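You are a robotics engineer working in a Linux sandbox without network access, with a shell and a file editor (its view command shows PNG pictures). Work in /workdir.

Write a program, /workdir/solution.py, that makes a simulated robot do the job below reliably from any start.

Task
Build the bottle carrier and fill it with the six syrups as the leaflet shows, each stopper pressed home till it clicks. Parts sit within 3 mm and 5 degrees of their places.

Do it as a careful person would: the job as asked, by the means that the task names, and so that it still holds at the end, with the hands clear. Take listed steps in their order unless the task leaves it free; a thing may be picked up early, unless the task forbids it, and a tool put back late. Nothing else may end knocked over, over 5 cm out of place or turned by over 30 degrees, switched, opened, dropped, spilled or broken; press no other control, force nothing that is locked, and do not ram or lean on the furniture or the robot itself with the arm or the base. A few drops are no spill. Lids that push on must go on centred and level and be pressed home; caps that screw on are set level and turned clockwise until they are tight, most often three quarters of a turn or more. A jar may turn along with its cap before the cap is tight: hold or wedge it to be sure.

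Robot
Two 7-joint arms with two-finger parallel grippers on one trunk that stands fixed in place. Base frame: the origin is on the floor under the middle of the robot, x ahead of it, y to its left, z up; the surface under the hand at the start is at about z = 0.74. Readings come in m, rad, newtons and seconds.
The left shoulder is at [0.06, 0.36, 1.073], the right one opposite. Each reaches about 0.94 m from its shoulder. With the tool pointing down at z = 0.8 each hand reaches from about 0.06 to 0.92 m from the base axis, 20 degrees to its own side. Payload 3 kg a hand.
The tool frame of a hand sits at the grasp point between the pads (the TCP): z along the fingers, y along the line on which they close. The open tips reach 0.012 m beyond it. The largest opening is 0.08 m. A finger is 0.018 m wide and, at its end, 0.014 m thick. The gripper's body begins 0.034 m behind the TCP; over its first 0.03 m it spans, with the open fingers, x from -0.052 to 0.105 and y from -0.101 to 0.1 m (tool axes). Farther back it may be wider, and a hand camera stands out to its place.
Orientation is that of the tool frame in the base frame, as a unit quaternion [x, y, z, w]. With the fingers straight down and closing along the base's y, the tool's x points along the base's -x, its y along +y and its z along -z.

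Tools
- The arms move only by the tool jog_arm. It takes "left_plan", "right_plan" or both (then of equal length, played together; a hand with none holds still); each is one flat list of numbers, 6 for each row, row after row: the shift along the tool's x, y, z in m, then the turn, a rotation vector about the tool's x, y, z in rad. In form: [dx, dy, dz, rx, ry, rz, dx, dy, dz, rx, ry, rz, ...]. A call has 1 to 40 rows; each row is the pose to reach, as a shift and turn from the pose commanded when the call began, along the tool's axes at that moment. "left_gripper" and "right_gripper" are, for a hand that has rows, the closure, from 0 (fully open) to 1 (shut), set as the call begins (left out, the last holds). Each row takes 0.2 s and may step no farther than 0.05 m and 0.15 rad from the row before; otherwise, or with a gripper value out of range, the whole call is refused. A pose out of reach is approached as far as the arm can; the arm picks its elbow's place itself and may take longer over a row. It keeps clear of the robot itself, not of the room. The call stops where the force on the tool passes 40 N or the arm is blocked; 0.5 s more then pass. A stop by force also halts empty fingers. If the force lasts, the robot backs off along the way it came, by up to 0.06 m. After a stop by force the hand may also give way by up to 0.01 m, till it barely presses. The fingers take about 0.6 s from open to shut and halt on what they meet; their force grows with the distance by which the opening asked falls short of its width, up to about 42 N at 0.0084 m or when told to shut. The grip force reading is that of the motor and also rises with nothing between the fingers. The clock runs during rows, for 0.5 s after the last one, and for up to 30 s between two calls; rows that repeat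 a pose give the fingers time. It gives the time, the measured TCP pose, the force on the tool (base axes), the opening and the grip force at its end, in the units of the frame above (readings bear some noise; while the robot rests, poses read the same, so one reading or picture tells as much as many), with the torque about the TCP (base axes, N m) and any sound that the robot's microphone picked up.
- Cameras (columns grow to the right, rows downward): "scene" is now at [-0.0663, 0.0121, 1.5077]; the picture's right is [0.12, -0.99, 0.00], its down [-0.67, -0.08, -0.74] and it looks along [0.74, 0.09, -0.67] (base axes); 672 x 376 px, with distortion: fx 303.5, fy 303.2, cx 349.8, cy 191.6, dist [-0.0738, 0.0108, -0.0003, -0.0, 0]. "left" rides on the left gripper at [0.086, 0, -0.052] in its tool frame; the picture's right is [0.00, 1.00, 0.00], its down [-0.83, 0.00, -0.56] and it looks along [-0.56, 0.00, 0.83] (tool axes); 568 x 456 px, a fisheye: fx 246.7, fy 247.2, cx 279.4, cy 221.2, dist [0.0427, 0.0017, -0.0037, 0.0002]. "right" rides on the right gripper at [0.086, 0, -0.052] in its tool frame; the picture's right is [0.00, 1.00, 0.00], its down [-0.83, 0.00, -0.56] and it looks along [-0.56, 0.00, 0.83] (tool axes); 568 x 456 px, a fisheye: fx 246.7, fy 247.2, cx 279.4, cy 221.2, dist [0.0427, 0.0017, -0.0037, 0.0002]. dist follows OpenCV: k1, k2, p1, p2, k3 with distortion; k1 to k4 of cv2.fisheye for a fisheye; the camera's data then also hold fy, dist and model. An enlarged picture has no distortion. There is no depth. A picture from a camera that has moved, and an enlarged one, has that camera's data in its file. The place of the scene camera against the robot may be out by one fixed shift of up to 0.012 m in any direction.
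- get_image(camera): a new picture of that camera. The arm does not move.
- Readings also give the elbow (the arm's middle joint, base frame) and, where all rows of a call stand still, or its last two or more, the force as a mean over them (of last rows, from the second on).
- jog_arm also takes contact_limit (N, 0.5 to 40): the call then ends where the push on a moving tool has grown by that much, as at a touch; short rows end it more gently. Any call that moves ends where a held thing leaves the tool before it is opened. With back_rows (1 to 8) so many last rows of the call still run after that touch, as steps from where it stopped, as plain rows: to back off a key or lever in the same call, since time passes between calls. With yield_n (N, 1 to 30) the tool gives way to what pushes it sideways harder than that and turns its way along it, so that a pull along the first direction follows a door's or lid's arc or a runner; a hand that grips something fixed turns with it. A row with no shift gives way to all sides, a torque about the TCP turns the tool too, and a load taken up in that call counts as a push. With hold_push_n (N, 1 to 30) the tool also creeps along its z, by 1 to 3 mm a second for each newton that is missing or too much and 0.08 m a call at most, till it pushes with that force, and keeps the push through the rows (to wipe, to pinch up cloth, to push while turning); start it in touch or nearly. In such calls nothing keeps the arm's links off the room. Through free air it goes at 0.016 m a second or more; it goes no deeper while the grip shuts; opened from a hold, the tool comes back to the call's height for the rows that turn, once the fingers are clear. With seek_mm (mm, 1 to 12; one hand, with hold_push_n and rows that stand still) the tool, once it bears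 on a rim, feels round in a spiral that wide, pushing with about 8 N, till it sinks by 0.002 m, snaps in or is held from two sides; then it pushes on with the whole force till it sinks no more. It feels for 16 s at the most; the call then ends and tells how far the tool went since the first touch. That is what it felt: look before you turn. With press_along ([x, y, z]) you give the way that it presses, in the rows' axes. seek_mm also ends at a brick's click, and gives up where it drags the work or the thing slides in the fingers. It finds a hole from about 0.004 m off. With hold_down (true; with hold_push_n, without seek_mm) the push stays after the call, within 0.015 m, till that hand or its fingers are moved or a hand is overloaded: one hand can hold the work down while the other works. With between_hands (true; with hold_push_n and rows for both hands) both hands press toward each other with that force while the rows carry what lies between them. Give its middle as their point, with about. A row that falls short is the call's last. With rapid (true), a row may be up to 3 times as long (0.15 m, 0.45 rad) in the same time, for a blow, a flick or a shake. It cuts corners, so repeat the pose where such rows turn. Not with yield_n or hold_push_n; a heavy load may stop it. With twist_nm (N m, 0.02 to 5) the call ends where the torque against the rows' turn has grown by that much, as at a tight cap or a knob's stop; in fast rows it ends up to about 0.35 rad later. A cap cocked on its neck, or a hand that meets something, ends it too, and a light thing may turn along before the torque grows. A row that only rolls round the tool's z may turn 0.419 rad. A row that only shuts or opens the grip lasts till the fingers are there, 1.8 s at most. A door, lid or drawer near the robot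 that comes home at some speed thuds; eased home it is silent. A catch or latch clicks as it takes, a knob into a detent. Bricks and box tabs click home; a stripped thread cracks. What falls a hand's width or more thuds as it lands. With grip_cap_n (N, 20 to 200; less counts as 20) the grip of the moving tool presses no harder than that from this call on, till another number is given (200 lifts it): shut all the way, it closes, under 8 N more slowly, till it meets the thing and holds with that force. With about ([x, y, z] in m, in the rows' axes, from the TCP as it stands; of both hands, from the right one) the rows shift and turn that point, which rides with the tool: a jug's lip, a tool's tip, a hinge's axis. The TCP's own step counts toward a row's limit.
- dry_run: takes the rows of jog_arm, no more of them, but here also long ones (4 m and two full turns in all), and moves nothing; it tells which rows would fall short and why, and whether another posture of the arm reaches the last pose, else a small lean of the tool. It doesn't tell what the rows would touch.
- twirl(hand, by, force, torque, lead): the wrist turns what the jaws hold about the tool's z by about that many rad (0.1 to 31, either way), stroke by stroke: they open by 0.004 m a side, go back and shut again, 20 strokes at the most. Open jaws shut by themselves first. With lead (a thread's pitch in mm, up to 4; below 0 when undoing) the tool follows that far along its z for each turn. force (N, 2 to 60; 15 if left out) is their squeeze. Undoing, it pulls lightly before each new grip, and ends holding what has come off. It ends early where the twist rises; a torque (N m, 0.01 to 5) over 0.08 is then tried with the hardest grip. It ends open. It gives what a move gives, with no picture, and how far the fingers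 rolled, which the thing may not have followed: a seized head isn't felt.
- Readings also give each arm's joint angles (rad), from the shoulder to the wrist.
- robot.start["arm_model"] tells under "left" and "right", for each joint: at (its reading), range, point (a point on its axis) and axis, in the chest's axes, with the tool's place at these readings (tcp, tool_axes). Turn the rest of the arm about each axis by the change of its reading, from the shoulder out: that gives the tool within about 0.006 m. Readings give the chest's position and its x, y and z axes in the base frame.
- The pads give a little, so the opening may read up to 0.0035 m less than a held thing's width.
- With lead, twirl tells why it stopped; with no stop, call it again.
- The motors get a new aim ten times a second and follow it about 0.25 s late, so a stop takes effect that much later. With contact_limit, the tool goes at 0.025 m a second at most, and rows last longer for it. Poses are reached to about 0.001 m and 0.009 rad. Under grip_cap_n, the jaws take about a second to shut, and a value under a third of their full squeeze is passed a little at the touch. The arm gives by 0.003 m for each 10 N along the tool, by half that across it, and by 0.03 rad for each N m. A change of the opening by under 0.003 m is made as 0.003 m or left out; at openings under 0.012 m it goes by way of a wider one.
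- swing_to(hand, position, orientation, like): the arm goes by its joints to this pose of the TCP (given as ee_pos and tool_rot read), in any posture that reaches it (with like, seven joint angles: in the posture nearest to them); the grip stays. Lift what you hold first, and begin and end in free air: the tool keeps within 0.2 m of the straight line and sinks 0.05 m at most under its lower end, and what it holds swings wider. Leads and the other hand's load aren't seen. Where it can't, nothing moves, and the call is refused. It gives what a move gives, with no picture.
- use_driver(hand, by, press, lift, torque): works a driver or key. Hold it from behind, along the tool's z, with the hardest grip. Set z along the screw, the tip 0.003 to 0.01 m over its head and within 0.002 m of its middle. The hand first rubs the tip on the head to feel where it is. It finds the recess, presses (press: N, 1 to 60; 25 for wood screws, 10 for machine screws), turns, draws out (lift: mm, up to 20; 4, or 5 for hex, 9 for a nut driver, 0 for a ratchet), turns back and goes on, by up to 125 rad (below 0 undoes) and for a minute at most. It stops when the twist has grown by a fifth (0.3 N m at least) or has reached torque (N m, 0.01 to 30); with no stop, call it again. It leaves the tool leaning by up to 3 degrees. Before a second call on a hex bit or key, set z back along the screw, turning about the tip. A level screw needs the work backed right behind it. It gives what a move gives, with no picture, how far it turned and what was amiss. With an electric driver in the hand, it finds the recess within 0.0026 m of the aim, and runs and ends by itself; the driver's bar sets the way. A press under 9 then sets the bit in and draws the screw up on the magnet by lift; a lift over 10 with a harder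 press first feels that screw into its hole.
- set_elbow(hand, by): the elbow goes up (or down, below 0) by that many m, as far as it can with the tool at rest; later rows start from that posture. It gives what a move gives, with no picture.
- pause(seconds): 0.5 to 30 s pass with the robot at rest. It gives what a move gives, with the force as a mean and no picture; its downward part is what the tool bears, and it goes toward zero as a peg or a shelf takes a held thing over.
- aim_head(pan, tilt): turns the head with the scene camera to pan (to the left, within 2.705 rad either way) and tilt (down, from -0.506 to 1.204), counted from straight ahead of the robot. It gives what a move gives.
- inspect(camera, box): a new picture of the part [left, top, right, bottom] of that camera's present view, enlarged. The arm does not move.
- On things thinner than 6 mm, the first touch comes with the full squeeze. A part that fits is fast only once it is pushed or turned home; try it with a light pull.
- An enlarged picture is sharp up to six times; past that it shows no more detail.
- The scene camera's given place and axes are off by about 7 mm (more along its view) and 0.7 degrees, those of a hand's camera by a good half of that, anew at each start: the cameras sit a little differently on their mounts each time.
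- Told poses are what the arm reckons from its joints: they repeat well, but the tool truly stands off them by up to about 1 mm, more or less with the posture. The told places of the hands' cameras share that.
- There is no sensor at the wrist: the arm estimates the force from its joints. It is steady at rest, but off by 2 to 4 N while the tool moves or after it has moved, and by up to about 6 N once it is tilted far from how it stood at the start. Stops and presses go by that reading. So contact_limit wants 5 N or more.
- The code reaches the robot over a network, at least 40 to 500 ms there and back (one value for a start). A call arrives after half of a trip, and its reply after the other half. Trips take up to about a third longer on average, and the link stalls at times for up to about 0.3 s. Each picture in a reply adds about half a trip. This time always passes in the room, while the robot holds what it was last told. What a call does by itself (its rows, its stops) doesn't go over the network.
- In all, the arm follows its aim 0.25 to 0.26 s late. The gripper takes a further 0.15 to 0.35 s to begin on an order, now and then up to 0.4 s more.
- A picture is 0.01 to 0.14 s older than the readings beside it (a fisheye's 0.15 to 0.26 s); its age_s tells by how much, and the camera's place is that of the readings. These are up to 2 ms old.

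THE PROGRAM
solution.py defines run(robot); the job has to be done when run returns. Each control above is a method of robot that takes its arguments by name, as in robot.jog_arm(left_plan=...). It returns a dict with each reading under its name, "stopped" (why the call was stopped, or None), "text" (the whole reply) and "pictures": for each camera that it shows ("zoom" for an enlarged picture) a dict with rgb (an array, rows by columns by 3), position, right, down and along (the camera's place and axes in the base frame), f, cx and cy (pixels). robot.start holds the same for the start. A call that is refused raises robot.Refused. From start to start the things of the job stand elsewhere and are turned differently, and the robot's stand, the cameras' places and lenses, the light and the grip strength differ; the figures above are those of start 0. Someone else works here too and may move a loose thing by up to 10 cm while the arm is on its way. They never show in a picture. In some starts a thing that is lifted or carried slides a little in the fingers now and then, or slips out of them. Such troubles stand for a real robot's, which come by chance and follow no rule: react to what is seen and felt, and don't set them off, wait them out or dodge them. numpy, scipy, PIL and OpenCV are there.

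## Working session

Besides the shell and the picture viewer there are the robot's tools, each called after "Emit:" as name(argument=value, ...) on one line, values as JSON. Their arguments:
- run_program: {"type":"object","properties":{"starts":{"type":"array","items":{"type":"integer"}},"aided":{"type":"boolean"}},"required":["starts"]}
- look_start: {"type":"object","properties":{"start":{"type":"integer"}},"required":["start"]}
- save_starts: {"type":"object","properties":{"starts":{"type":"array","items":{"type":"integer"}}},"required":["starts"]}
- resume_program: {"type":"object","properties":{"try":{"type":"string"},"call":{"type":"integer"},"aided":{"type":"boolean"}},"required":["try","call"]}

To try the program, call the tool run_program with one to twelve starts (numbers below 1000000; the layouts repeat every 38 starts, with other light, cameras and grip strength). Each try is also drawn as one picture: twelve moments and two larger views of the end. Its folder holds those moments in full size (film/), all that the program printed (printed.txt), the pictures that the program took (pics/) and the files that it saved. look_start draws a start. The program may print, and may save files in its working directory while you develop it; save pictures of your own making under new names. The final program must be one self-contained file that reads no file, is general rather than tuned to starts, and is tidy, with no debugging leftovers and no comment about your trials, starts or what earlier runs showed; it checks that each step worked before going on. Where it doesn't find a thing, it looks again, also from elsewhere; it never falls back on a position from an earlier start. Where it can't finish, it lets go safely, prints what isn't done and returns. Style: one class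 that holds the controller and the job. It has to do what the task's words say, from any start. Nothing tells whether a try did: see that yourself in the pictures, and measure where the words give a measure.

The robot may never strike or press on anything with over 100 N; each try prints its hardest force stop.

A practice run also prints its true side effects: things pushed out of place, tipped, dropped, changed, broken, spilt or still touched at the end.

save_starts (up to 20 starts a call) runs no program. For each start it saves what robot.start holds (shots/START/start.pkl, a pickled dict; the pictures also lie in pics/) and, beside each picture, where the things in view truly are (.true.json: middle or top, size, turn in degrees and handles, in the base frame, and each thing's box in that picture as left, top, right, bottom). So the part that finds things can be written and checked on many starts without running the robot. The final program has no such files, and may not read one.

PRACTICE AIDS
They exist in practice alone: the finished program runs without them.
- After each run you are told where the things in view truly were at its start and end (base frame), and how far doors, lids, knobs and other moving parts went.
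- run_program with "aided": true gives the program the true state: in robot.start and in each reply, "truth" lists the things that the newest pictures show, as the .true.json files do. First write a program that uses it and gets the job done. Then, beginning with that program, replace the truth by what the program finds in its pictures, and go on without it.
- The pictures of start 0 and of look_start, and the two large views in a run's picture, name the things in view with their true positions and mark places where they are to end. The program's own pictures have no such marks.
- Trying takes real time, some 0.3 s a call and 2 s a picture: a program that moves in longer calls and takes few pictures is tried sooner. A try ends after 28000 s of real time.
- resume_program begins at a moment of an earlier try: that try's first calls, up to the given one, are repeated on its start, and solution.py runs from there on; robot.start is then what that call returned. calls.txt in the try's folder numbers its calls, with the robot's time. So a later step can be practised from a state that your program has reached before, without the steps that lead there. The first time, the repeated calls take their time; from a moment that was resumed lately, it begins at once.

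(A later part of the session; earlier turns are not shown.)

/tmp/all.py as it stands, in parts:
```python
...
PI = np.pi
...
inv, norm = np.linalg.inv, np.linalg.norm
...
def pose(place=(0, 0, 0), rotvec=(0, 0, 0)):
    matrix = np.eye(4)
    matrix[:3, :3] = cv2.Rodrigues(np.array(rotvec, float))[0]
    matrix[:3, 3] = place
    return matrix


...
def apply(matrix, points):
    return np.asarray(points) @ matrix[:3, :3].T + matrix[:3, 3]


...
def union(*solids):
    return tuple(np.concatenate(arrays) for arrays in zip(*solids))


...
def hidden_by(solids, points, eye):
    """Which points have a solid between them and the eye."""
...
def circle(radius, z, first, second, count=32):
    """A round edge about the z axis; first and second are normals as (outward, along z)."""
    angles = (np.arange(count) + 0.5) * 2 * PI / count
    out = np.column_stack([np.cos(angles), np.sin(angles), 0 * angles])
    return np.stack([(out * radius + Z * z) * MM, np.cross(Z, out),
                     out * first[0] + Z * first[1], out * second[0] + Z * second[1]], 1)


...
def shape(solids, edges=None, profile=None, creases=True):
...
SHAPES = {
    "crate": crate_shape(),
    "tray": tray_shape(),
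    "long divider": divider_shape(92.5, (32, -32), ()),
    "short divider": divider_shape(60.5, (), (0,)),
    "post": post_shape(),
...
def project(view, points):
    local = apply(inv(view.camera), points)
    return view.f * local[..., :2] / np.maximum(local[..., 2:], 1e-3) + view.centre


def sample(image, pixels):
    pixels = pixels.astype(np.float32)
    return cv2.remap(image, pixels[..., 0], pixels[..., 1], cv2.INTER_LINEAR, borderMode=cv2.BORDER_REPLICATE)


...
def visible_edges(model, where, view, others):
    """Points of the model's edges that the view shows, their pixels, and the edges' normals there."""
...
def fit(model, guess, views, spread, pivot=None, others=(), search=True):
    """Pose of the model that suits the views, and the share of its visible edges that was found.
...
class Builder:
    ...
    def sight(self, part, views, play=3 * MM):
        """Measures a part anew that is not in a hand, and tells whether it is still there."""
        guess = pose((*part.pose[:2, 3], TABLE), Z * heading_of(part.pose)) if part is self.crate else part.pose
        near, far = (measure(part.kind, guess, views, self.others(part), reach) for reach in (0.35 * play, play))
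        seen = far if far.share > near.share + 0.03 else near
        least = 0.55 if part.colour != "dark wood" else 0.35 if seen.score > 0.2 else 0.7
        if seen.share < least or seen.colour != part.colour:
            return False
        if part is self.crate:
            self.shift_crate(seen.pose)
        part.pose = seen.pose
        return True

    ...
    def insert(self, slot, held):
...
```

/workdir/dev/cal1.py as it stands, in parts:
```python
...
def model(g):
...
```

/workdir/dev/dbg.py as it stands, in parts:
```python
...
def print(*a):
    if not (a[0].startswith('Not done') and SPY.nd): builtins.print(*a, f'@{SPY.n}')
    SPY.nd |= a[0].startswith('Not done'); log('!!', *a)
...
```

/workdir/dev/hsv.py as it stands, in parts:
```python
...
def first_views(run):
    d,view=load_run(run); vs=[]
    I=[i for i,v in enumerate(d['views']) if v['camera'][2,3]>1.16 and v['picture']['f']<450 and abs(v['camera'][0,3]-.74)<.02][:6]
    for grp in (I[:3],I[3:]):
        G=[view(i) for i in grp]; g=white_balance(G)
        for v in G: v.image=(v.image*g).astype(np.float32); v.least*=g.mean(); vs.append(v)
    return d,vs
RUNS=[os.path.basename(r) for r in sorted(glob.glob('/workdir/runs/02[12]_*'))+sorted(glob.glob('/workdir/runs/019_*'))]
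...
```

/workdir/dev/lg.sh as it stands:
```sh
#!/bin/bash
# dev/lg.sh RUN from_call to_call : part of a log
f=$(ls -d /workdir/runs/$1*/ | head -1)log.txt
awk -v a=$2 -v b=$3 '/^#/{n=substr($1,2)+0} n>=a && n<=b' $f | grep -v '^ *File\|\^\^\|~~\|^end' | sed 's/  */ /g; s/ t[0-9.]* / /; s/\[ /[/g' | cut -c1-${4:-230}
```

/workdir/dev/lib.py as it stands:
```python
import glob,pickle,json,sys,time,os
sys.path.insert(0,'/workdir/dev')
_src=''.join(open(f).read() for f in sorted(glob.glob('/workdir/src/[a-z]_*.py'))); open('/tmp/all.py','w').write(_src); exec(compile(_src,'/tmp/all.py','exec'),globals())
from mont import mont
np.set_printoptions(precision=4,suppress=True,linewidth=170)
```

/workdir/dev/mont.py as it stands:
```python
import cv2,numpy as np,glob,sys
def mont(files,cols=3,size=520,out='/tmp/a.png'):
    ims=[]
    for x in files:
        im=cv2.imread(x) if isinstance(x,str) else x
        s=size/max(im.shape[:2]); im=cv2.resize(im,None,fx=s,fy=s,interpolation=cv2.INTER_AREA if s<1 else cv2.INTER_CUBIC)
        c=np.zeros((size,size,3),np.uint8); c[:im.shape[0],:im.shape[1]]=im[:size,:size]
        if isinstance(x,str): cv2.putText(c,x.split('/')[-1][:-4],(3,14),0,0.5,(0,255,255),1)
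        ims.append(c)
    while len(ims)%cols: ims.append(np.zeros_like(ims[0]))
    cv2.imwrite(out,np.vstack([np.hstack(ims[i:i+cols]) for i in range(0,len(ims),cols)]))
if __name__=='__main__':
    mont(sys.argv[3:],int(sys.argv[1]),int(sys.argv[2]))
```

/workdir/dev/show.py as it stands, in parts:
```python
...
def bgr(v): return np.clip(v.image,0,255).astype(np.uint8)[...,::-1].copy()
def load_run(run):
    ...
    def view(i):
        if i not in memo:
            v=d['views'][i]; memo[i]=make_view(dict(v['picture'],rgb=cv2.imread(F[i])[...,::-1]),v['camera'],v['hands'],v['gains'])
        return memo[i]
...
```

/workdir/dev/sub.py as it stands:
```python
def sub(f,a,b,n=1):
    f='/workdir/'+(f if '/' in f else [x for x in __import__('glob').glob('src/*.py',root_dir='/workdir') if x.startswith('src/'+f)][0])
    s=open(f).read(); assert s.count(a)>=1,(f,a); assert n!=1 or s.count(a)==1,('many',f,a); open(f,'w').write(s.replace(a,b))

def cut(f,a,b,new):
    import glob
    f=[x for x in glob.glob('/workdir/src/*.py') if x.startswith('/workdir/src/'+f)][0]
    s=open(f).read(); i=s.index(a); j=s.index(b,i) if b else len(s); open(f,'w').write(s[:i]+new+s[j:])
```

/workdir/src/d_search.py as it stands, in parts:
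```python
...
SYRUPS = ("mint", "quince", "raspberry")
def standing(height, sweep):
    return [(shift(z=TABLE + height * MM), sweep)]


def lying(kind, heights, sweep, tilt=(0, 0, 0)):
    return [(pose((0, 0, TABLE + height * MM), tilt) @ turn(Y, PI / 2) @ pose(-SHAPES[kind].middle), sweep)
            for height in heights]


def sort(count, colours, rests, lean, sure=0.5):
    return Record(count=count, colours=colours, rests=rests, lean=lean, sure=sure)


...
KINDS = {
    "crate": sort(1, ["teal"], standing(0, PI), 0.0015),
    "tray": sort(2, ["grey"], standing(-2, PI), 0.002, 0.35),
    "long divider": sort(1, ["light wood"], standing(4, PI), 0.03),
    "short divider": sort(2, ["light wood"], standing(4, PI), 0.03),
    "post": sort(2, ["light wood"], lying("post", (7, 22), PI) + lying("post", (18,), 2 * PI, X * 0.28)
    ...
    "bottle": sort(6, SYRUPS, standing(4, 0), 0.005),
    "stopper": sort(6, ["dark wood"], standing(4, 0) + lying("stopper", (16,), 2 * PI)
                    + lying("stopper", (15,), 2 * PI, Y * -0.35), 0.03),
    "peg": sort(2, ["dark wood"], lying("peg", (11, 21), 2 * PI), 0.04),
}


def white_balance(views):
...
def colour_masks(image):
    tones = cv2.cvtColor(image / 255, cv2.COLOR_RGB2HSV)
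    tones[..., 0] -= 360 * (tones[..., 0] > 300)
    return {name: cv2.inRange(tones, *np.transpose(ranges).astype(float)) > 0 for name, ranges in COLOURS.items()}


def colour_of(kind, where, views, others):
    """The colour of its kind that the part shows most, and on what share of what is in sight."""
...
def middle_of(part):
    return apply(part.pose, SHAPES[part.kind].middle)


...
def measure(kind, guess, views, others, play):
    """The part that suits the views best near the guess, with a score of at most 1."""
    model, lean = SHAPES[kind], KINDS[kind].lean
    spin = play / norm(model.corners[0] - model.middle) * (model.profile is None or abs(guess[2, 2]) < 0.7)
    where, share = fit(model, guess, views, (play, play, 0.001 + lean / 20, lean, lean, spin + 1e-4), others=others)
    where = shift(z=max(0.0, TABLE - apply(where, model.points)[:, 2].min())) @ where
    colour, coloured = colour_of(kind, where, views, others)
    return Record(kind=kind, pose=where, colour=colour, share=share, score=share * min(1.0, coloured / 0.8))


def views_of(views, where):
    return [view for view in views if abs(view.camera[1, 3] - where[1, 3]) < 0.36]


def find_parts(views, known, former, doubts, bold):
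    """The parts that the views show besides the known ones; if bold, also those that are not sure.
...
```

Emit:
run_program(starts=[16,51], aided=true)

```text
start 16: the program ran to its end; ended at 1688 s after 939 calls; force stops 0; side effects: none; picture: runs/024_start16/film.png
truly, at the start (base frame, m): carrier crate middle [0.714, 0.118, 0.77], turned 96.0 degrees; handle post middle [0.77, -0.23, 0.762], turned 0.0 degrees; locking peg middle [0.61, -0.215, 0.761], turned -90.0 degrees; short divider middle [0.662, -0.087, 0.78], turned 0.0 degrees; handle post middle [0.763, -0.334, 0.762], turned -170.0 degrees; locking peg middle [0.61, -0.3, 0.761], turned -90.0 degrees; short divider middle [0.818, -0.087, 0.78], turned 0.0 degrees; long divider middle [0.77, -0.127, 0.78], turned 0.0 degrees; handle rod middle [0.77, -0.168, 0.764], turned 0.0 degrees; raspberry syrup bottle middle [0.618, 0.524, 0.826], turned -90.0 degrees; raspberry syrup bottle middle [0.798, 0.523, 0.826], turned -90.0 degrees; quince syrup bottle middle [0.708, 0.524, 0.826], turned -90.0 degrees; quince syrup bottle middle [0.708, 0.429, 0.826], turned -90.0 degrees; mint syrup bottle middle [0.798, 0.428, 0.826], turned -90.0 degrees; mint syrup bottle middle [0.618, 0.429, 0.826], turned -90.0 degrees; cork stopper middle [0.612, 0.354, 0.758], turned -90.0 degrees
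truly, at the end (base frame, m): carrier crate middle [0.64, 0.087, 0.77], turned 90.0 degrees; handle post middle [0.767, -0.231, 0.762], turned 0.0 degrees; locking peg middle [0.167, -0.096, 0.055], turned 80.0 degrees; short divider middle [0.64, 0.119, 0.784], turned 0.0 degrees; handle post middle [0.76, -0.335, 0.762], turned -171.0 degrees; locking peg middle [0.611, -0.277, 0.754], turned -98.0 degrees; short divider middle [0.641, 0.054, 0.784], turned 0.0 degrees; long divider middle [0.64, 0.086, 0.784], turned 90.0 degrees; handle rod middle [0.767, -0.169, 0.764], turned 0.0 degrees; raspberry syrup bottle middle [0.672, 0.151, 0.83], turned -158.0 degrees; raspberry syrup bottle middle [0.608, 0.15, 0.83], turned -136.0 degrees; quince syrup bottle middle [0.672, 0.086, 0.83], turned -158.0 degrees; quince syrup bottle middle [0.608, 0.086, 0.83], turned -158.0 degrees; mint syrup bottle middle [0.609, 0.022, 0.83], turned -135.0 degrees; mint syrup bottle middle [0.672, 0.022, 0.83], turned -136.0 degrees; cork stopper middle [0.672, 0.086, 0.913], turned -136.0 degrees
Trouble: the long divider slipped out of the fingers. @67
Trouble: the short divider slipped out of the fingers. @145
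Trouble: the bottle slipped out of the fingers. @252
Trouble: the stopper slipped out of the fingers. @442
Trouble: the stopper slipped out of the fingers. @507
Trouble: the stopper slipped out of the fingers. @578
Trouble: the stopper slipped out of the fingers. @641
Trouble: the stopper slipped out of the fingers. @706
Trouble: the stopper was not where the fingers went for it. @782
Trouble: the stopper can't be seen in the fingers. @861
Trouble: the left hand was stopped: stopped in row 5 (left hand): the held thing left the tool; the commanded pose is now the measured one. @864
Trouble: the stopper is not where it was. @933
Not done: a stopper is not fitted. @938

start 51: the program ran to its end; ended at 2419 s after 1211 calls; force stops 0; side effects: none; picture: runs/024_start51/film.png
truly, at the start (base frame, m): carrier crate middle [0.797, 0.153, 0.77], turned -26.0 degrees; handle post middle [0.803, -0.167, 0.762], turned -2.0 degrees; locking peg middle [0.644, -0.146, 0.761], turned -92.0 degrees; short divider middle [0.7, -0.02, 0.78], turned -2.0 degrees; handle post middle [0.83, -0.273, 0.762], turned 163.0 degrees; locking peg middle [0.641, -0.231, 0.761], turned -92.0 degrees; short divider middle [0.856, -0.026, 0.78], turned -2.0 degrees; long divider middle [0.807, -0.064, 0.78], turned -2.0 degrees; handle rod middle [0.805, -0.105, 0.764], turned -2.0 degrees; raspberry syrup bottle middle [0.662, 0.557, 0.826], turned -87.0 degrees; raspberry syrup bottle middle [0.842, 0.567, 0.826], turned -87.0 degrees; quince syrup bottle middle [0.752, 0.562, 0.826], turned -87.0 degrees; quince syrup bottle middle [0.757, 0.467, 0.826], turned -87.0 degrees; mint syrup bottle middle [0.847, 0.472, 0.826], turned -87.0 degrees; mint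 syrup bottle middle [0.668, 0.462, 0.826], turned -87.0 degrees; cork stopper middle [0.667, 0.387, 0.758], turned -87.0 degrees
truly, at the end (base frame, m): carrier crate middle [0.663, 0.133, 0.77], turned -89.0 degrees; handle post middle [0.803, -0.167, 0.762], turned -2.0 degrees; locking peg middle [0.644, -0.146, 0.761], turned -92.0 degrees; short divider middle [0.662, 0.164, 0.784], turned 1.0 degrees; handle post middle [0.83, -0.273, 0.762], turned 163.0 degrees; locking peg middle [0.641, -0.231, 0.761], turned -92.0 degrees; short divider middle [0.664, 0.1, 0.784], turned 1.0 degrees; long divider middle [0.663, 0.132, 0.784], turned 91.0 degrees; handle rod middle [0.805, -0.105, 0.764], turned -2.0 degrees; raspberry syrup bottle middle [0.694, 0.196, 0.83], turned -131.0 degrees; raspberry syrup bottle middle [0.63, 0.196, 0.83], turned -109.0 degrees; quince syrup bottle middle [0.696, 0.133, 0.83], turned -109.0 degrees; quince syrup bottle middle [0.631, 0.131, 0.83], turned -86.0 degrees; mint syrup bottle middle [0.633, 0.068, 0.83], turned -42.0 degrees; mint syrup bottle middle [0.696, 0.069, 0.83], turned -109.0 degrees; cork stopper middle [0.696, 0.069, 0.913], turned -108.0 degrees
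Trouble: the long divider slipped out of the fingers. @67
Trouble: the short divider slipped out of the fingers. @141
Trouble: the bottle slipped out of the fingers. @258
Trouble: the stopper slipped out of the fingers. @449
Trouble: the place of the stopper is not where it was. @493
Trouble: the place of the stopper is not where it was. @542
Trouble: the place of the stopper is not where it was. @590
Trouble: the stopper slipped out of the fingers. @693
Trouble: the stopper slipped out of the fingers. @790
Trouble: the stopper slipped out of the fingers. @854
Trouble: the stopper slipped out of the fingers. @919
Trouble: no stopper can be reached. @976
Trouble: no stopper can be reached. @1003
Trouble: the stopper is not where it was. @1077
Trouble: no stopper can be reached. @1140
Trouble: no stopper can be reached. @1206
Not done: a stopper is not fitted. @1210
```

View /workdir/runs/024_start16/film.png

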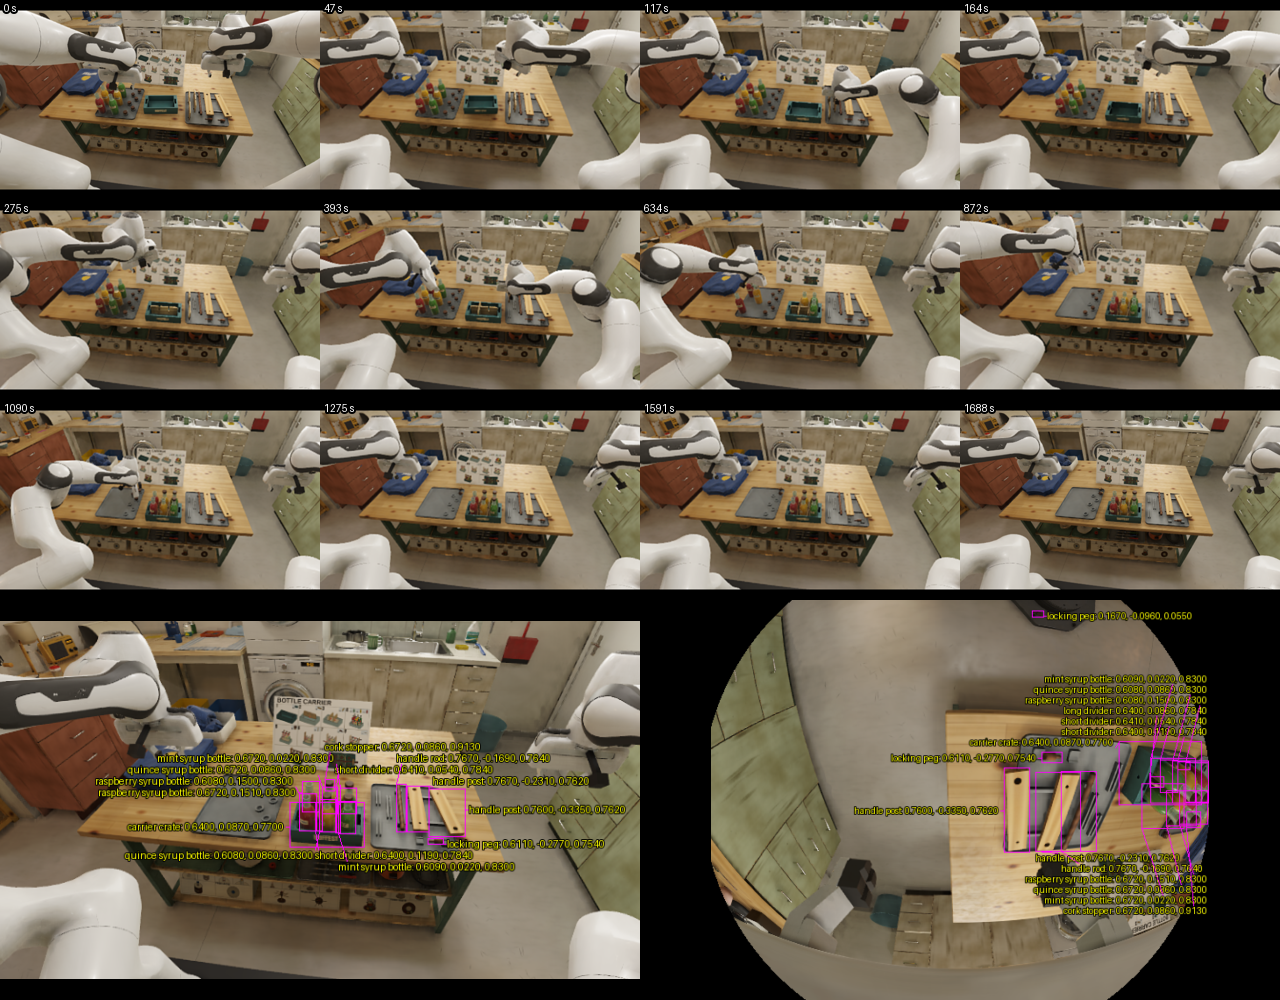

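```bash
cd /workdir && python3 dev/sm.py 24 | cut -c1-2500; grep -A0 '^   crate' runs/024_start16/log.txt | sed 's/tray\[[^]]*\][0-9.]* //g; s/bottl\[[^]]*\][0-9.]* //g; s/  */ /g; s/short\[[^]]*\][0-9.]* //g' | cut -c1-420
```

```text
024_start16 | lo@55 <<the long divider slipped out of the fingers.>> | lo@97 t S | sh@131 <<the short divider slipped out of the fingers.>> | sh@178 | sh@207 | bo@238 <<the bottle slipped out of the fingers.>> | bo@280 | bo@309 | bo@333 t | bo@357 | bo@382 | bo@408 t | st@432 <<the stopper slipped out of the fingers.>> | st@469 | st@496 <<the stopper slipped out of the fingers.>> | st@536 t P t | st@568 <<the stopper slipped out of the fingers.>> | st@605 t | st@631 <<the stopper slipped out of the fingers.>> | st@669 t | st@696 <<the stopper slipped out of the fingers.>> | st@768 <<the stopper was not where the fingers went for it.>> | st@844 h[0.3,1.3,-0,-3.4,1,-27,1] <<the stopper can't be seen in the fingers.>> DOWN !#864 heard: thud stopped in row 5 (left hand): the held thing left the tool <<the left hand was stopped: stopped in row 5 (left hand): t>> !#865 heard: thud | st@924 <<the stopper is not where it was.>> 
    TRUE po270.6[-214.2 -127.  -106. ] pe866.1[ -61.  473. -723.] sh0.0 po356.2[-318.2 -120.  -106. ] pe244.9[-242.   29.  -24.] sh1.4 lo1.0 ro350.0[-256. -127. -202.] bo0.2 bo1.2 bo1.0 bo1.0 bo1.3 bo0.8
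024_start51 | lo@55 <<the long divider slipped out of the fingers.>> | lo@98 | sh@127 <<the short divider slipped out of the fingers.>> | sh@173 t S | sh@207 | bo@243 <<the bottle slipped out of the fingers.>> | bo@285 | bo@314 | bo@339 | bo@364 | bo@388 | bo@413 t | st@439 <<the stopper slipped out of the fingers.>> | st@477 <<the place of the stopper is not where it was.>> DOWN | st@527 <<the place of the stopper is not where it was.>> DOWN t | st@575 <<the place of the stopper is not where it was.>> DOWN | st@656 | st@682 <<the stopper slipped out of the fingers.>> | st@754 | st@780 <<the stopper slipped out of the fingers.>> | st@817 t | st@844 <<the stopper slipped out of the fingers.>> | st@880 | st@907 <<the stopper slipped out of the fingers.>> | st@947 e[-0.2,-0.1,-1.8,-15,-4,-0] | st@976 <<no stopper can be reached.>> | st@1003 <<no stopper can be reached.>> | st@1069 <<the stopper is not where it was.>> | st@1140 <<no stopper can be reached.>> | st@1206 <<no stopper can be reached.>> 
    TRUE po262.4[-198.6 -134.7 -106. ] pe159.3[-156.6   23.9  -17. ] sh1.1 po360.4[-305.1 -159.9 -106. ] pe243.8[-241.6   28.3  -17. ] sh1.1 lo1.0 ro342.9[-240.4 -137.8 -202. ] bo1.8 bo0.6 bo1.1 bo1.4 bo0.9 bo0.4
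 crate[713 118 770]0.82 long [ 770 -127 780]0.66 post[ 769 -231 761]0.79 post[ 762 -334 762]0.74 rod[ 769 -168 763]0.68 stopp[762 314 759]0.76 stopp[662 314 758]0.75 stopp[612 354 759]0.74 stopp[861 314 760]0.74 stopp[712 354 760]0.70 stopp[811 354 760]0.68 peg[ 610 -215 761]0.61 peg[ 609 -300 761]0.57
--
 crate[640 85 770]0.82 long [ 770 -127 780]0.64 post[ 770 -231 762]0.80 post[ 763 -334 763]0.74 rod[ 770 -168 764]0.66 stopp[861 314 759]0.76 stopp[662 314 758]0.75 stopp[762 314 758]0.75 stopp[612 354 759]0.73 stopp[712 354 760]0.71 stopp[811 354 759]0.67 peg[ 610 -215 761]0.62 peg[ 610 -300 761]0.59
--
 crate[640 87 770]0.82 long [640 87 785]0.64 post[ 770 -230 761]0.80 post[ 763 -334 760]0.74 rod[ 770 -167 763]0.66 stopp[762 314 759]0.76 stopp[862 314 758]0.75 stopp[612 354 759]0.74 stopp[662 314 759]0.72 stopp[712 354 758]0.71 stopp[811 354 759]0.67 peg[ 610 -215 761]0.61 peg[ 609 -300 760]0.57
--
 crate[640 87 770]0.82 long [640 87 784]0.64 post[ 770 -230 762]0.80 post[ 763 -334 762]0.74 rod[ 770 -168 764]0.70 stopp[762 314 758]0.75 stopp[661 315 758]0.74 stopp[861 314 758]0.74 stopp[612 355 759]0.71 stopp[712 354 759]0.69 stopp[811 354 759]0.67 peg[ 610 -215 761]0.62 peg[ 610 -300 761]0.58
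--
 crate[639 87 770]0.82 long [639 86 784]0.64 post[ 770 -230 763]0.80 post[ 763 -334 763]0.75 rod[ 769 -168 765]0.69 stopp[761 314 758]0.77 stopp[811 353 759]0.76 stopp[660 314 758]0.76 stopp[861 314 758]0.76 stopp[711 354 759]0.75 stopp[611 354 759]0.74 peg[ 610 -215 762]0.61 peg[ 610 -300 762]0.59
--
 crate[640 87 770]0.82 long [640 86 784]0.64 stopp[673 21 912]0.75 post[ 770 -230 762]0.80 post[ 763 -334 763]0.73 rod[ 770 -168 764]0.69 stopp[762 314 758]0.76 stopp[662 314 758]0.75 stopp[612 354 759]0.75 stopp[812 353 759]0.75 stopp[862 314 759]0.73 peg[ 609 -216 761]0.62 peg[ 610 -301 761]0.60
--
 crate[640 87 770]0.82 long [640 87 784]0.64 stopp[673 22 912]0.75 stopp[609 21 912]0.75 post[ 770 -230 762]0.80 post[ 762 -334 762]0.74 rod[ 770 -168 764]0.68 stopp[811 354 759]0.77 stopp[762 314 758]0.75 stopp[861 314 758]0.75 stopp[612 355 759]0.72 peg[ 610 -215 762]0.62 peg[ 610 -300 762]0.60
--
 crate[639 87 770]0.82 long [640 87 784]0.64 stopp[672 22 912]0.75 stopp[609 21 912]0.75 stopp[672 86 912]0.72 post[ 770 -230 762]0.79 post[ 762 -334 763]0.74 rod[ 770 -168 764]0.68 stopp[811 354 760]0.76 stopp[861 314 760]0.73 stopp[841 296 757]0.65 peg[ 610 -215 761]0.61 peg[ 610 -300 762]0.60
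--
 crate[640 87 770]0.82 long [640 86 784]0.64 stopp[673 22 912]0.75 stopp[609 21 912]0.75 stopp[672 86 912]0.72 stopp[608 85 912]0.76 post[ 770 -230 761]0.87 post[ 763 -334 762]0.75 rod[ 770 -168 763]0.71 stopp[841 296 756]0.72 stopp[ 615 -311 754]0.50 peg[ 610 -215 761]0.66 peg[ 596 -232 750]0.42
--
 crate[640 87 770]0.82 long [640 86 784]0.64 stopp[673 21 912]0.75 stopp[609 21 912]0.75 stopp[672 86 912]0.72 stopp[608 85 912]0.76 post[ 767 -231 762]0.86 post[ 760 -335 762]0.74 rod[ 767 -169 763]0.73 stopp[841 296 756]0.71 stopp[ 610 -226 755]0.51 peg[ 610 -279 751]0.54
--
 crate[639 87 770]0.82 long [640 86 784]0.64 stopp[672 21 912]0.75 stopp[608 21 912]0.75 stopp[672 86 912]0.72 stopp[608 85 912]0.76 post[ 767 -231 761]0.86 post[ 759 -335 762]0.74 rod[ 767 -169 764]0.73 stopp[841 296 755]0.73 peg[ 610 -279 750]0.53 stopp[889 316 758]0.30
```

```bash
cd /workdir && dev/lg.sh 024_start51 484 494 | cut -c1-150; grep -A0 '^   crate' runs/024_start51/log.txt | grep -v '^--' | tail -9 | grep -o 'stopp\[[^]]* 7[0-9][0-9]\][0-9.]*\|$' | tr '\n' ' '; cd dev; cat > crop.py <<'EOF'
# python3 crop.py RUN:call:x:y:size ... : crops of the last overviews before that call
from show import *
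ims=[]
for a in sys.argv[1:]:
    run,call,x,y,sz=a.split(':'); d,view=load_run(run); x,y,sz=float(x),float(y),float(sz)
    I=[i for i,v in enumerate(d['views']) if v['call']<=int(call) and v['camera'][2,3]>1.16 and v['picture']['f']<450][-12:]
    v=view(min(I[::-1],key=lambda i:norm(d['views'][i]['camera'][:2,3]-(x-.05,y))))
    G=np.stack(np.meshgrid(np.linspace(y+sz,y-sz,600),np.linspace(x+sz,x-sz,600)),-1)[...,::-1]
    ims.append(np.clip(sample(v.image,project(v,np.dstack([G,np.full((600,600),.75)]))),0,255).astype(np.uint8)[...,::-1].copy())
mont(ims,len(ims),600)
EOF
python3 crop.py 024_start16:768:0.82:0.33:0.13 024_start51:1003:0.86:0.38:0.13
```

```text
#485 l n1 [0.6676 0.3864 0.8012] F[-0.2 0.0 3.3] g38.0/0.0 {'g': 0.53}
#486 l n9 [0.6687 0.3858 0.7706] F[1.8 1.3 -1.0] g38.0/0.2 {'cl': 8}
#487 l n5 [0.6687 0.3858 0.7707] F[1.6 1.3 -1.0] g27.0/30.3 {'g': 1.0}
#488 l n5 [0.6683 0.3858 0.7913] F[0.7 0.7 0.2] g27.0/31.0 
== insert @488 stopper 
#489 l n17 [0.6942 0.0691 0.961] F[2.7 -0.6 2.2] g27.0/30.9 
#490 l set_elbow 0.022 -> swivel 42 [0.6946, 0.0696, 0.9615] q[-0.335, 0.88, 1.058, 1.508, -0.794, 1.223, -0.337] 
#491 l n2 [0.6951 0.0689 0.9617] F[1.0 -1.0 0.5] g27.0/31.2 
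 fit205 stopper in hand 0.70 d[0.9 0.1 -0.9][-7. 2. 0.]
 fit207 bottle 0.87 d[0.5 -0.3 -0.3][0. -1. -0.]
!! Trouble: the place of the stopper is not where it was.
== put_down @493 left
#494 l n12 [0.6686 0.3857 0.9667] F[0.4 2.2 0.6] g27.0/31.5 
stopp[719 349 759]0.80 stopp[919 361 759]0.79 stopp[867 398 759]0.78 stopp[667 386 759]0.77 stopp[820 355 759]0.77 stopp[ 645 -156  755]0.51 stopp[919 361 759]0.80 stopp[719 350 759]0.79 stopp[866 398 759]0.77 stopp[820 355 759]0.77 stopp[793 369 757]0.65 stopp[919 361 759]0.80 stopp[819 356 759]0.78 stopp[866 398 759]0.77 stopp[781 362 756]0.66 stopp[919 361 759]0.80 stopp[866 398 759]0.79 stopp[781 362 757]0.66 stopp[919 361 759]0.80 stopp[781 362 757]0.67 stopp[781 362 756]0.67 stopp[ 646 -155  757]0.52 stopp[781 362 756]0.71 stopp[781 362 756]0.71 
```

View /tmp/a.png

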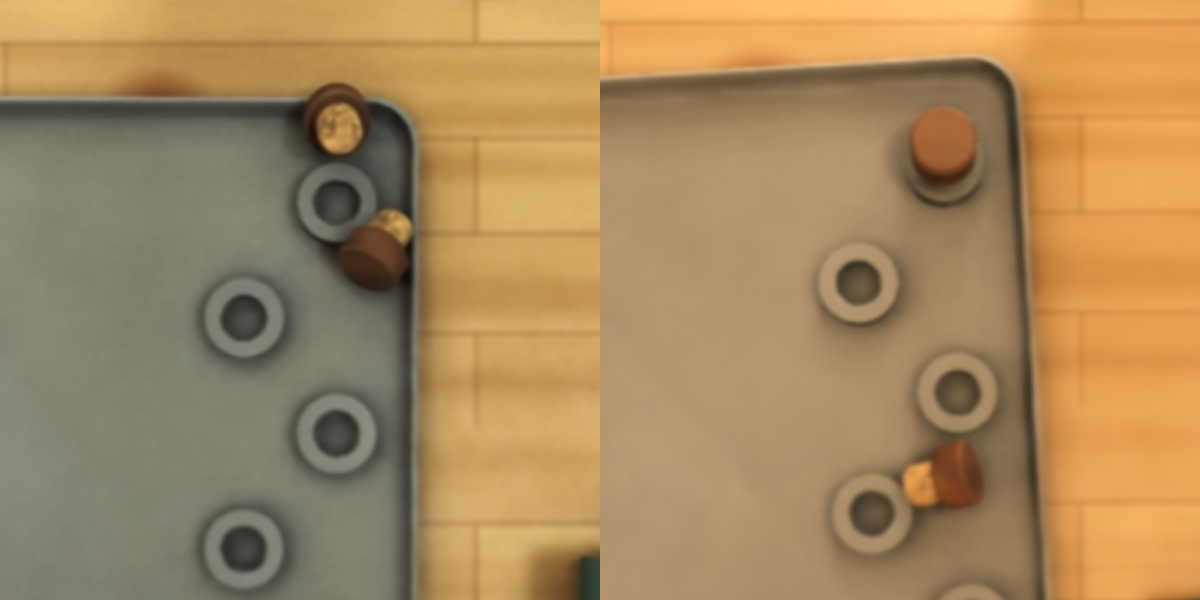

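```bash
cd /workdir/dev && python3 - <<'EOF'
from show import *
d,view=load_run('024_start51')
f=d['fits'][207]; vs=[view(i) for i in f['views']]
for v in vs:
    pts=apply(f['where'],SHAPES['bottle'].core); s=project(v,pts); ok=((s>0)&(s<v.image.shape[1::-1])).all(1); ok2=ok&~hidden_by(union(v.hands,f['others']),pts,v.camera[:3,3])
    print(ok.sum(),ok2.sum())
    if ok2.any(): print(cv2.cvtColor(sample(v.image,s[None])[:,ok2]/255,cv2.COLOR_RGB2HSV).round(2))
print(colour_of('bottle',f['where'],vs,[f['others']]))
for c in (477,527,656):
    st=d['states'][c]; print([(s.colour,s.part.colour) for s in st['slots'] if s.kind=='bottle'])
EOF
```

```text
1 1
[[[57.6   0.39  0.74]]]
40 38
[[[35.39  0.67  0.56]
  [52.63  0.85  0.35]
  [58.1   0.78  0.32]
  [52.52  0.82  0.26]
  [87.8   0.81  0.36]
  [36.58  0.94  0.44]
  [28.45  0.73  0.22]
  [47.39  0.88  0.28]
  [49.65  0.44  0.73]
  [80.27  0.67  0.54]
  [38.44  0.68  0.52]
  [56.71  0.71  0.3 ]
  [65.76  0.7   0.43]
  [38.76  0.86  0.35]
  [50.76  0.79  0.3 ]
  [60.87  0.64  0.44]
  [50.64  0.78  0.31]
  [32.55  0.68  0.58]
  [36.11  0.73  0.52]
  [36.33  0.83  0.55]
  [29.29  0.72  0.37]
  [52.5   0.84  0.43]
  [33.96  0.78  0.61]
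  [59.34  0.77  0.32]
  [47.44  0.85  0.34]
  [79.84  0.66  0.55]
  [72.85  0.65  0.55]
  [68.64  0.79  0.29]
  [57.16  0.8   0.34]
  [75.97  0.76  0.41]
  [43.87  0.94  0.31]
  [57.38  0.39  0.76]
  [48.21  0.81  0.49]
  [55.53  0.76  0.29]
  [47.09  0.89  0.38]
  [80.03  0.67  0.53]
  [36.53  0.97  0.35]
  [44.82  0.43  0.81]]]
('quince', np.float64(0.45))
[('mint', 'mint'), ('mint', 'mint'), ('quince', 'quince'), ('quince', 'quince'), ('raspberry', 'raspberry'), ('raspberry', 'raspberry')]
[('mint', 'mint'), ('mint', 'mint'), ('quince', 'quince'), ('quince', 'quince'), ('raspberry', 'raspberry'), ('raspberry', 'raspberry')]
[('mint', 'mint'), ('mint', 'mint'), ('quince', 'quince'), ('quince', 'quince'), ('raspberry', 'raspberry'), ('raspberry', 'raspberry')]
```

```bash
cd /workdir/dev && cat > syr.py <<'EOF'
from hsv import *
def tones(where,views,others):
    points=apply(where,SHAPES['bottle'].core); px=[np.zeros((1,3),np.float32)]
    for v in views:
        s=project(v,points); ok=((s>0)&(s<v.image.shape[1::-1])).all(1)&~hidden_by(union(v.hands,*others),points,v.camera[:3,3]); px.append(sample(v.image,s[None])[0,ok])
    px=np.vstack(px)[None]; m=colour_masks(px); t=cv2.cvtColor(px/255,cv2.COLOR_RGB2HSV)[0]; h=(t[:,0]+60)%360-60
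    return {k:m[k].mean() for k in SYRUPS},np.median(h[t[:,1]>.45])
for run in RUNS+['024_start16','024_start51']:
    d,vs=first_views(run); st=d['states'][min(d['states'])]; out={k:[] for k in SYRUPS}; out2={k:[] for k in SYRUPS}
    B=[p for p in st['parts'] if p.kind=='bottle']
    if len(B)<6: continue
    for p in B:
        m,h=tones(p.pose,views_of(vs,p.pose),[]); out[p.colour].append(f"{m[p.colour]*100:.0f}/{100*max(v for k,v in m.items() if k!=p.colour):.0f}h{h:.0f}")
        f=[f for f in d['fits'] if f['kind']=='bottle' and f['pivot'] is None and norm((f['where']-p.pose)[:3,3])<.01]
        if f:
            f=f[0]; m,h=tones(f['where'],[view_ for view_ in map(load_run(run)[1],f['views'])],[f['others']]); out2[p.colour].append(f"{m[p.colour]*100:.0f}/{100*max(v for k,v in m.items() if k!=p.colour):.0f}h{h:.0f}")
    print(run[4:].ljust(8),*sum(out.values(),[]),' PICK ',*sum(out2.values(),[]))
EOF
python3 syr.py
```

```text
start1   89/1h87 92/0h90 76/0h40 77/0h38 88/0h4 78/1h9  PICK  73/5h75 83/2h83 76/2h33 78/0h33 80/0h9 80/0h9
start2   88/1h89 92/0h86 79/0h37 78/0h40 81/0h5 88/0h6  PICK  66/10h78 66/10h76 68/0h33 78/0h33 68/2h7 66/0h5
start4   91/0h87 87/1h88 80/0h39 80/0h38 86/0h7 78/0h6  PICK  76/7h84 80/2h74 76/0h31 83/0h32 71/5h7 83/0h13
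start5   91/0h88 91/1h86 80/0h37 85/0h39 88/0h6 85/0h7  PICK 
start6   96/0h85 91/6h84 84/0h40 81/0h38 90/0h7 81/2h8  PICK  76/15h82 90/0h85 63/12h31 88/0h33 88/2h9 80/5h6
start7   87/6h80 87/1h87 75/0h40 80/0h40 83/2h7 68/7h12  PICK  76/2h82 78/5h76 76/0h35 83/0h36 83/0h10 73/2h9
start46  88/1h89 84/3h82 89/0h41 81/0h40 83/0h5 75/0h7  PICK  61/12h84 76/10h76 66/2h32 80/0h34 71/0h8 71/0h6
start47  86/0h87 81/4h83 86/0h40 74/0h39 78/0h6 79/1h7  PICK  68/12h82 73/12h70 68/0h31 80/0h32 80/0h7 71/0h6
start49  86/1h85 85/1h91 79/0h40 78/0h42 86/0h8 85/0h3  PICK  63/22h66 66/12h81 78/0h35 88/0h36 71/0h6 83/0h8
start5   91/0h88 92/1h86 82/0h37 84/0h39 86/0h6 85/0h7  PICK  83/2h80 80/2h79 76/0h32 83/0h32 76/0h3 73/2h8
start50  87/1h93 84/5h83 81/1h39 85/0h40 80/0h5 75/1h9  PICK  78/5h78 85/0h84 80/0h31 59/10h29 73/2h10 73/2h8
start51  82/3h85 83/4h79 77/0h41 80/0h42 83/1h9 78/0h5  PICK 
start52  82/0h91 73/4h79 75/0h39 84/0h41 73/0h3 74/1h8  PICK  68/12h83 83/0h91 83/0h34 76/0h36 88/0h7 78/0h2
start6   95/0h85 91/5h84 84/0h41 80/0h38 90/0h7 81/2h9  PICK  76/10h80 90/0h84 90/2h34 88/0h32 88/2h9 83/5h6
start0   77/0h83 81/1h98 78/0h40 77/0h42 84/0h2 79/1h7  PICK  68/7h76 80/2h88 83/0h35 73/7h31 71/2h7 71/2h7
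start10  91/0h90 84/5h90 86/0h40 76/0h37 74/2h7 75/0h6  PICK  68/7h79 66/20h70 73/0h34 73/2h32 80/0h8 66/5h5
start15  85/1h86 88/1h93 68/1h40 75/1h39 88/0h3 77/0h7  PICK  71/12h74 68/10h88 66/0h33 68/0h33 68/0h7 80/0h10
start3   92/0h84 87/1h85 81/0h38 85/0h39 86/0h7 88/0h8  PICK  68/17h81 85/0h74 88/0h31 71/2h33 80/0h5 83/2h8
start16  88/0h94 90/0h87 77/0h39 80/0h41 80/0h7 86/0h4  PICK  68/5h87 61/12h71 71/2h34 63/0h32 73/5h8 68/2h9
start51  85/4h78 82/2h85 77/0h41 80/0h42 82/3h8 78/0h5  PICK  88/0h78 68/17h73 85/0h32 85/2h33 85/0h5 83/0h10
```

```bash
cd /workdir/dev && python3 - <<'EOF'
import sys; sys.path.insert(0,'/workdir/dev')
from sub import sub,cut
cut('d','    "stopper": sort(6,','}\n','''    "peg": sort(2, ["dark wood"], lying("peg", (11, 21), 2 * PI), 0.04),
    "stopper": sort(6, ["dark wood"], standing(4, 0) + [rest for tilt in (-0.7, -0.3, 0.1, 0.5, 1.2, 1.5)
                                                        for rest in lying("stopper", (18,), 2 * PI, Y * tilt)], 0.03),
''')
sub('d','''    model, lean = SHAPES[kind], KINDS[kind].lean
    spin = play / norm(model.corners[0] - model.middle) * (model.profile is None or abs(guess[2, 2]) < 0.7)
    where, share = fit(model, guess, views, (play, play, 0.001 + lean / 20, lean, lean, spin + 1e-4), others=others)
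''','''    model, upright = SHAPES[kind], guess[2, 2] > 0.9
    lean = 0.2 if kind == "stopper" and not upright else KINDS[kind].lean
    spin = 1e-4 if upright and model.profile else play / norm(model.corners[0] - model.middle)
    where, share = fit(model, guess, views, (play, play, 0.001 + min(lean, 0.12) / 20, lean, lean, spin), others=others)
''')
sub('f','if seen.share < least or seen.colour != part.colour:','if seen.share < least:')
EOF
sed -n '/^KINDS/,/^}/p' ../src/d_search.py
cat > det3.py <<'EOF'
# python3 det3.py RUN:call ... : survey anew from the overviews before that saved state; lists dark-wood candidates
from show import *
import lib
ALL=[]; _measure=lib.measure; ims=[]
def spy(*a,**k):
    p=_measure(*a,**k); ALL.append(p); return p
lib.measure=spy
for a in sys.argv[1:]:
    run,call=a.split(':'); d,view=load_run(run); st=d['states'][int(call)]; ALL.clear()
    I=[i for i,v in enumerate(d['views']) if v['call']<=int(call) and v['camera'][2,3]>1.16 and v['picture']['f']<450 and abs(v['camera'][0,3]-.74)<.02][-6:]
    vs=[view(i) for i in I]
    known=[p for p in st['parts'] if p.kind not in('stopper','peg') or any(p is s.part for s in st['slots'])]
    t0=time.time(); parts=find_parts(vs,known,[],[],1); print(a,round(time.time()-t0))
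    for p in sorted(ALL,key=lambda p:-p.merit)[:14]:
        print('  ',p.kind,'*' if any(p is q for q in parts) else ' ',(middle_of(p)*1000).round(),p.pose[:3,2].round(2),f'{p.match:.2f} {p.share:.2f} {p.score:.2f} -> {p.merit:.2f}')
    for p in parts:
        if p.kind=='stopper' and p.pose[2,2]<.9:
            v=min(vs,key=lambda v:abs(v.camera[1,3]-p.pose[1,3])); u=project(v,middle_of(p)).astype(int); im=cv2.resize(bgr(v),None,fx=6,fy=6,interpolation=cv2.INTER_CUBIC)
            for x,y in visible_edges(SHAPES['stopper'],p.pose,v,[])[1]: cv2.circle(im,(int(x*6+3),int(y*6+3)),2,(255,0,255),-1)
            ims.append(np.pad(im,((150,150),(150,150),(0,0)))[u[1]*6:u[1]*6+300,u[0]*6:u[0]*6+300])
if ims: mont(ims,len(ims),300)
EOF
python3 det3.py 024_start16:768 024_start51:976 024_start51:477
```

```text
KINDS = {
    "crate": sort(1, ["teal"], standing(0, PI), 0.0015),
    "tray": sort(2, ["grey"], standing(-2, PI), 0.002, 0.35),
    "long divider": sort(1, ["light wood"], standing(4, PI), 0.03),
    "short divider": sort(2, ["light wood"], standing(4, PI), 0.03),
    "post": sort(2, ["light wood"], lying("post", (7, 22), PI) + lying("post", (18,), 2 * PI, X * 0.28)
                 + lying("post", (18,), 2 * PI, Y * 0.08), 0.12),
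    "rod": sort(1, ["dark wood"], lying("rod", (10, 24), PI), 0.03),
    "bottle": sort(6, SYRUPS, standing(4, 0), 0.005),
    "peg": sort(2, ["dark wood"], lying("peg", (11, 21), 2 * PI), 0.04),
    "stopper": sort(6, ["dark wood"], standing(4, 0) + [rest for tilt in (-0.7, -0.3, 0.1, 0.5, 1.2, 1.5)
                                                        for rest in lying("stopper", (18,), 2 * PI, Y * tilt)], 0.03),
}
024_start16:768 4
   stopper * [842. 296. 756.] [-0.81  0.47  0.34] 0.79 0.79 0.79 -> 0.70
   peg * [ 609. -215.  760.] [-0.01 -1.   -0.02] 0.71 0.77 0.77 -> 0.62
   peg * [ 609. -300.  761.] [-0.01 -1.   -0.01] 0.68 0.80 0.80 -> 0.61
   stopper   [ 616. -226.  758.] [-0.87  0.08  0.48] 0.66 0.63 0.63 -> 0.52
   stopper   [ 613. -311.  754.] [-0.02  0.    1.  ] 0.66 0.62 0.62 -> 0.52
   peg   [ 622. -230.  752.] [-1.   -0.01  0.03] 0.65 0.50 0.50 -> 0.46
   peg   [847. 304. 751.] [-0.85 -0.52 -0.  ] 0.64 0.47 0.47 -> 0.44
   peg   [ 873. -170.  758.] [ 0.97  0.26 -0.01] 0.63 0.55 0.46 -> 0.43
   stopper * [891. 314. 763.] [ 0.55 -0.01 -0.83] 0.70 0.77 0.36 -> 0.42
   peg   [ 599. -232.  754.] [ 0.99  0.16 -0.03] 0.60 0.48 0.48 -> 0.41
   peg   [ 597. -233.  751.] [ 0.99  0.16 -0.01] 0.60 0.46 0.46 -> 0.41
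   stopper   [ 686. -172.  766.] [ 0.17  0.98 -0.11] 0.58 0.46 0.46 -> 0.40
   stopper   [746. -24. 758.] [-0.05 -0.46 -0.89] 0.62 0.40 0.40 -> 0.39
   peg   [ 874. -164.  757.] [ 0.96 -0.26 -0.02] 0.62 0.53 0.33 -> 0.36
024_start51:976 4
   stopper * [919. 361. 759.] [-0.   -0.01  1.  ] 0.82 0.84 0.84 -> 0.75
   stopper   [781. 362. 757.] [ 0.2  -0.93  0.32] 0.74 0.78 0.78 -> 0.65
   peg * [ 639. -231.  761.] [-0.05 -1.   -0.03] 0.69 0.81 0.81 -> 0.62
   peg * [ 643. -146.  762.] [-0.03 -1.   -0.  ] 0.71 0.73 0.73 -> 0.61
   stopper   [ 645. -157.  758.] [-0.13  0.36 -0.93] 0.68 0.64 0.64 -> 0.54
   peg   [772. 378. 753.] [ 0.39 -0.92 -0.01] 0.66 0.44 0.44 -> 0.44
   peg   [ 655. -160.  750.] [-1.   -0.02  0.02] 0.61 0.50 0.50 -> 0.44
   peg   [793. 358. 752.] [-0.99 -0.11 -0.02] 0.61 0.51 0.51 -> 0.43
   peg   [782. 363. 750.] [-0.28  0.96 -0.  ] 0.62 0.42 0.41 -> 0.40
   stopper   [749.  19. 755.] [-0.98 -0.02 -0.19] 0.60 0.42 0.42 -> 0.39
   peg   [931. 364. 760.] [-0.99 -0.13  0.01] 0.61 0.41 0.41 -> 0.39
   peg   [650. 182. 762.] [ 1.    0.05 -0.  ] 0.62 0.69 0.00 -> 0.00
   peg   [643. 191. 751.] [-0.22  0.98 -0.01] 0.62 0.00 0.00 -> 0.00
   peg   [638. 211. 761.] [ 0.09 -1.    0.  ] 0.62 0.00 0.00 -> 0.00
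024_start51:477 5
   stopper * [919. 361. 759.] [0.01 0.01 1.  ] 0.82 0.85 0.85 -> 0.76
   stopper * [667. 386. 759.] [-0.    0.01  1.  ] 0.80 0.89 0.89 -> 0.75
   stopper * [719. 349. 759.] [-0.   -0.01  1.  ] 0.81 0.82 0.82 -> 0.74
   stopper * [820. 355. 760.] [ 0.01 -0.    1.  ] 0.83 0.78 0.78 -> 0.73
   stopper * [866. 398. 760.] [-0.  0.  1.] 0.82 0.77 0.77 -> 0.72
   peg * [ 639. -231.  761.] [-0.04 -1.   -0.03] 0.68 0.80 0.80 -> 0.61
   peg * [ 643. -146.  762.] [-0.04 -1.   -0.  ] 0.70 0.74 0.74 -> 0.60
   stopper   [ 646. -155.  754.] [ 0.02 -0.    1.  ] 0.69 0.63 0.63 -> 0.55
   stopper * [793. 369. 763.] [ 0.42 -0.1  -0.9 ] 0.74 0.76 0.49 -> 0.52
   peg   [812. 361. 766.] [ 0.79 -0.62 -0.02] 0.66 0.57 0.57 -> 0.49
   stopper   [ 642. -239.  757.] [-0.16 -0.25 -0.95] 0.66 0.64 0.53 -> 0.48
   peg   [ 635. -160.  751.] [ 1.    0.04 -0.02] 0.60 0.50 0.50 -> 0.43
   peg   [801. 371. 758.] [ 0.86 -0.52  0.02] 0.61 0.49 0.49 -> 0.42
   peg   [920. 351. 763.] [-0.11  0.99  0.02] 0.60 0.47 0.47 -> 0.41
```

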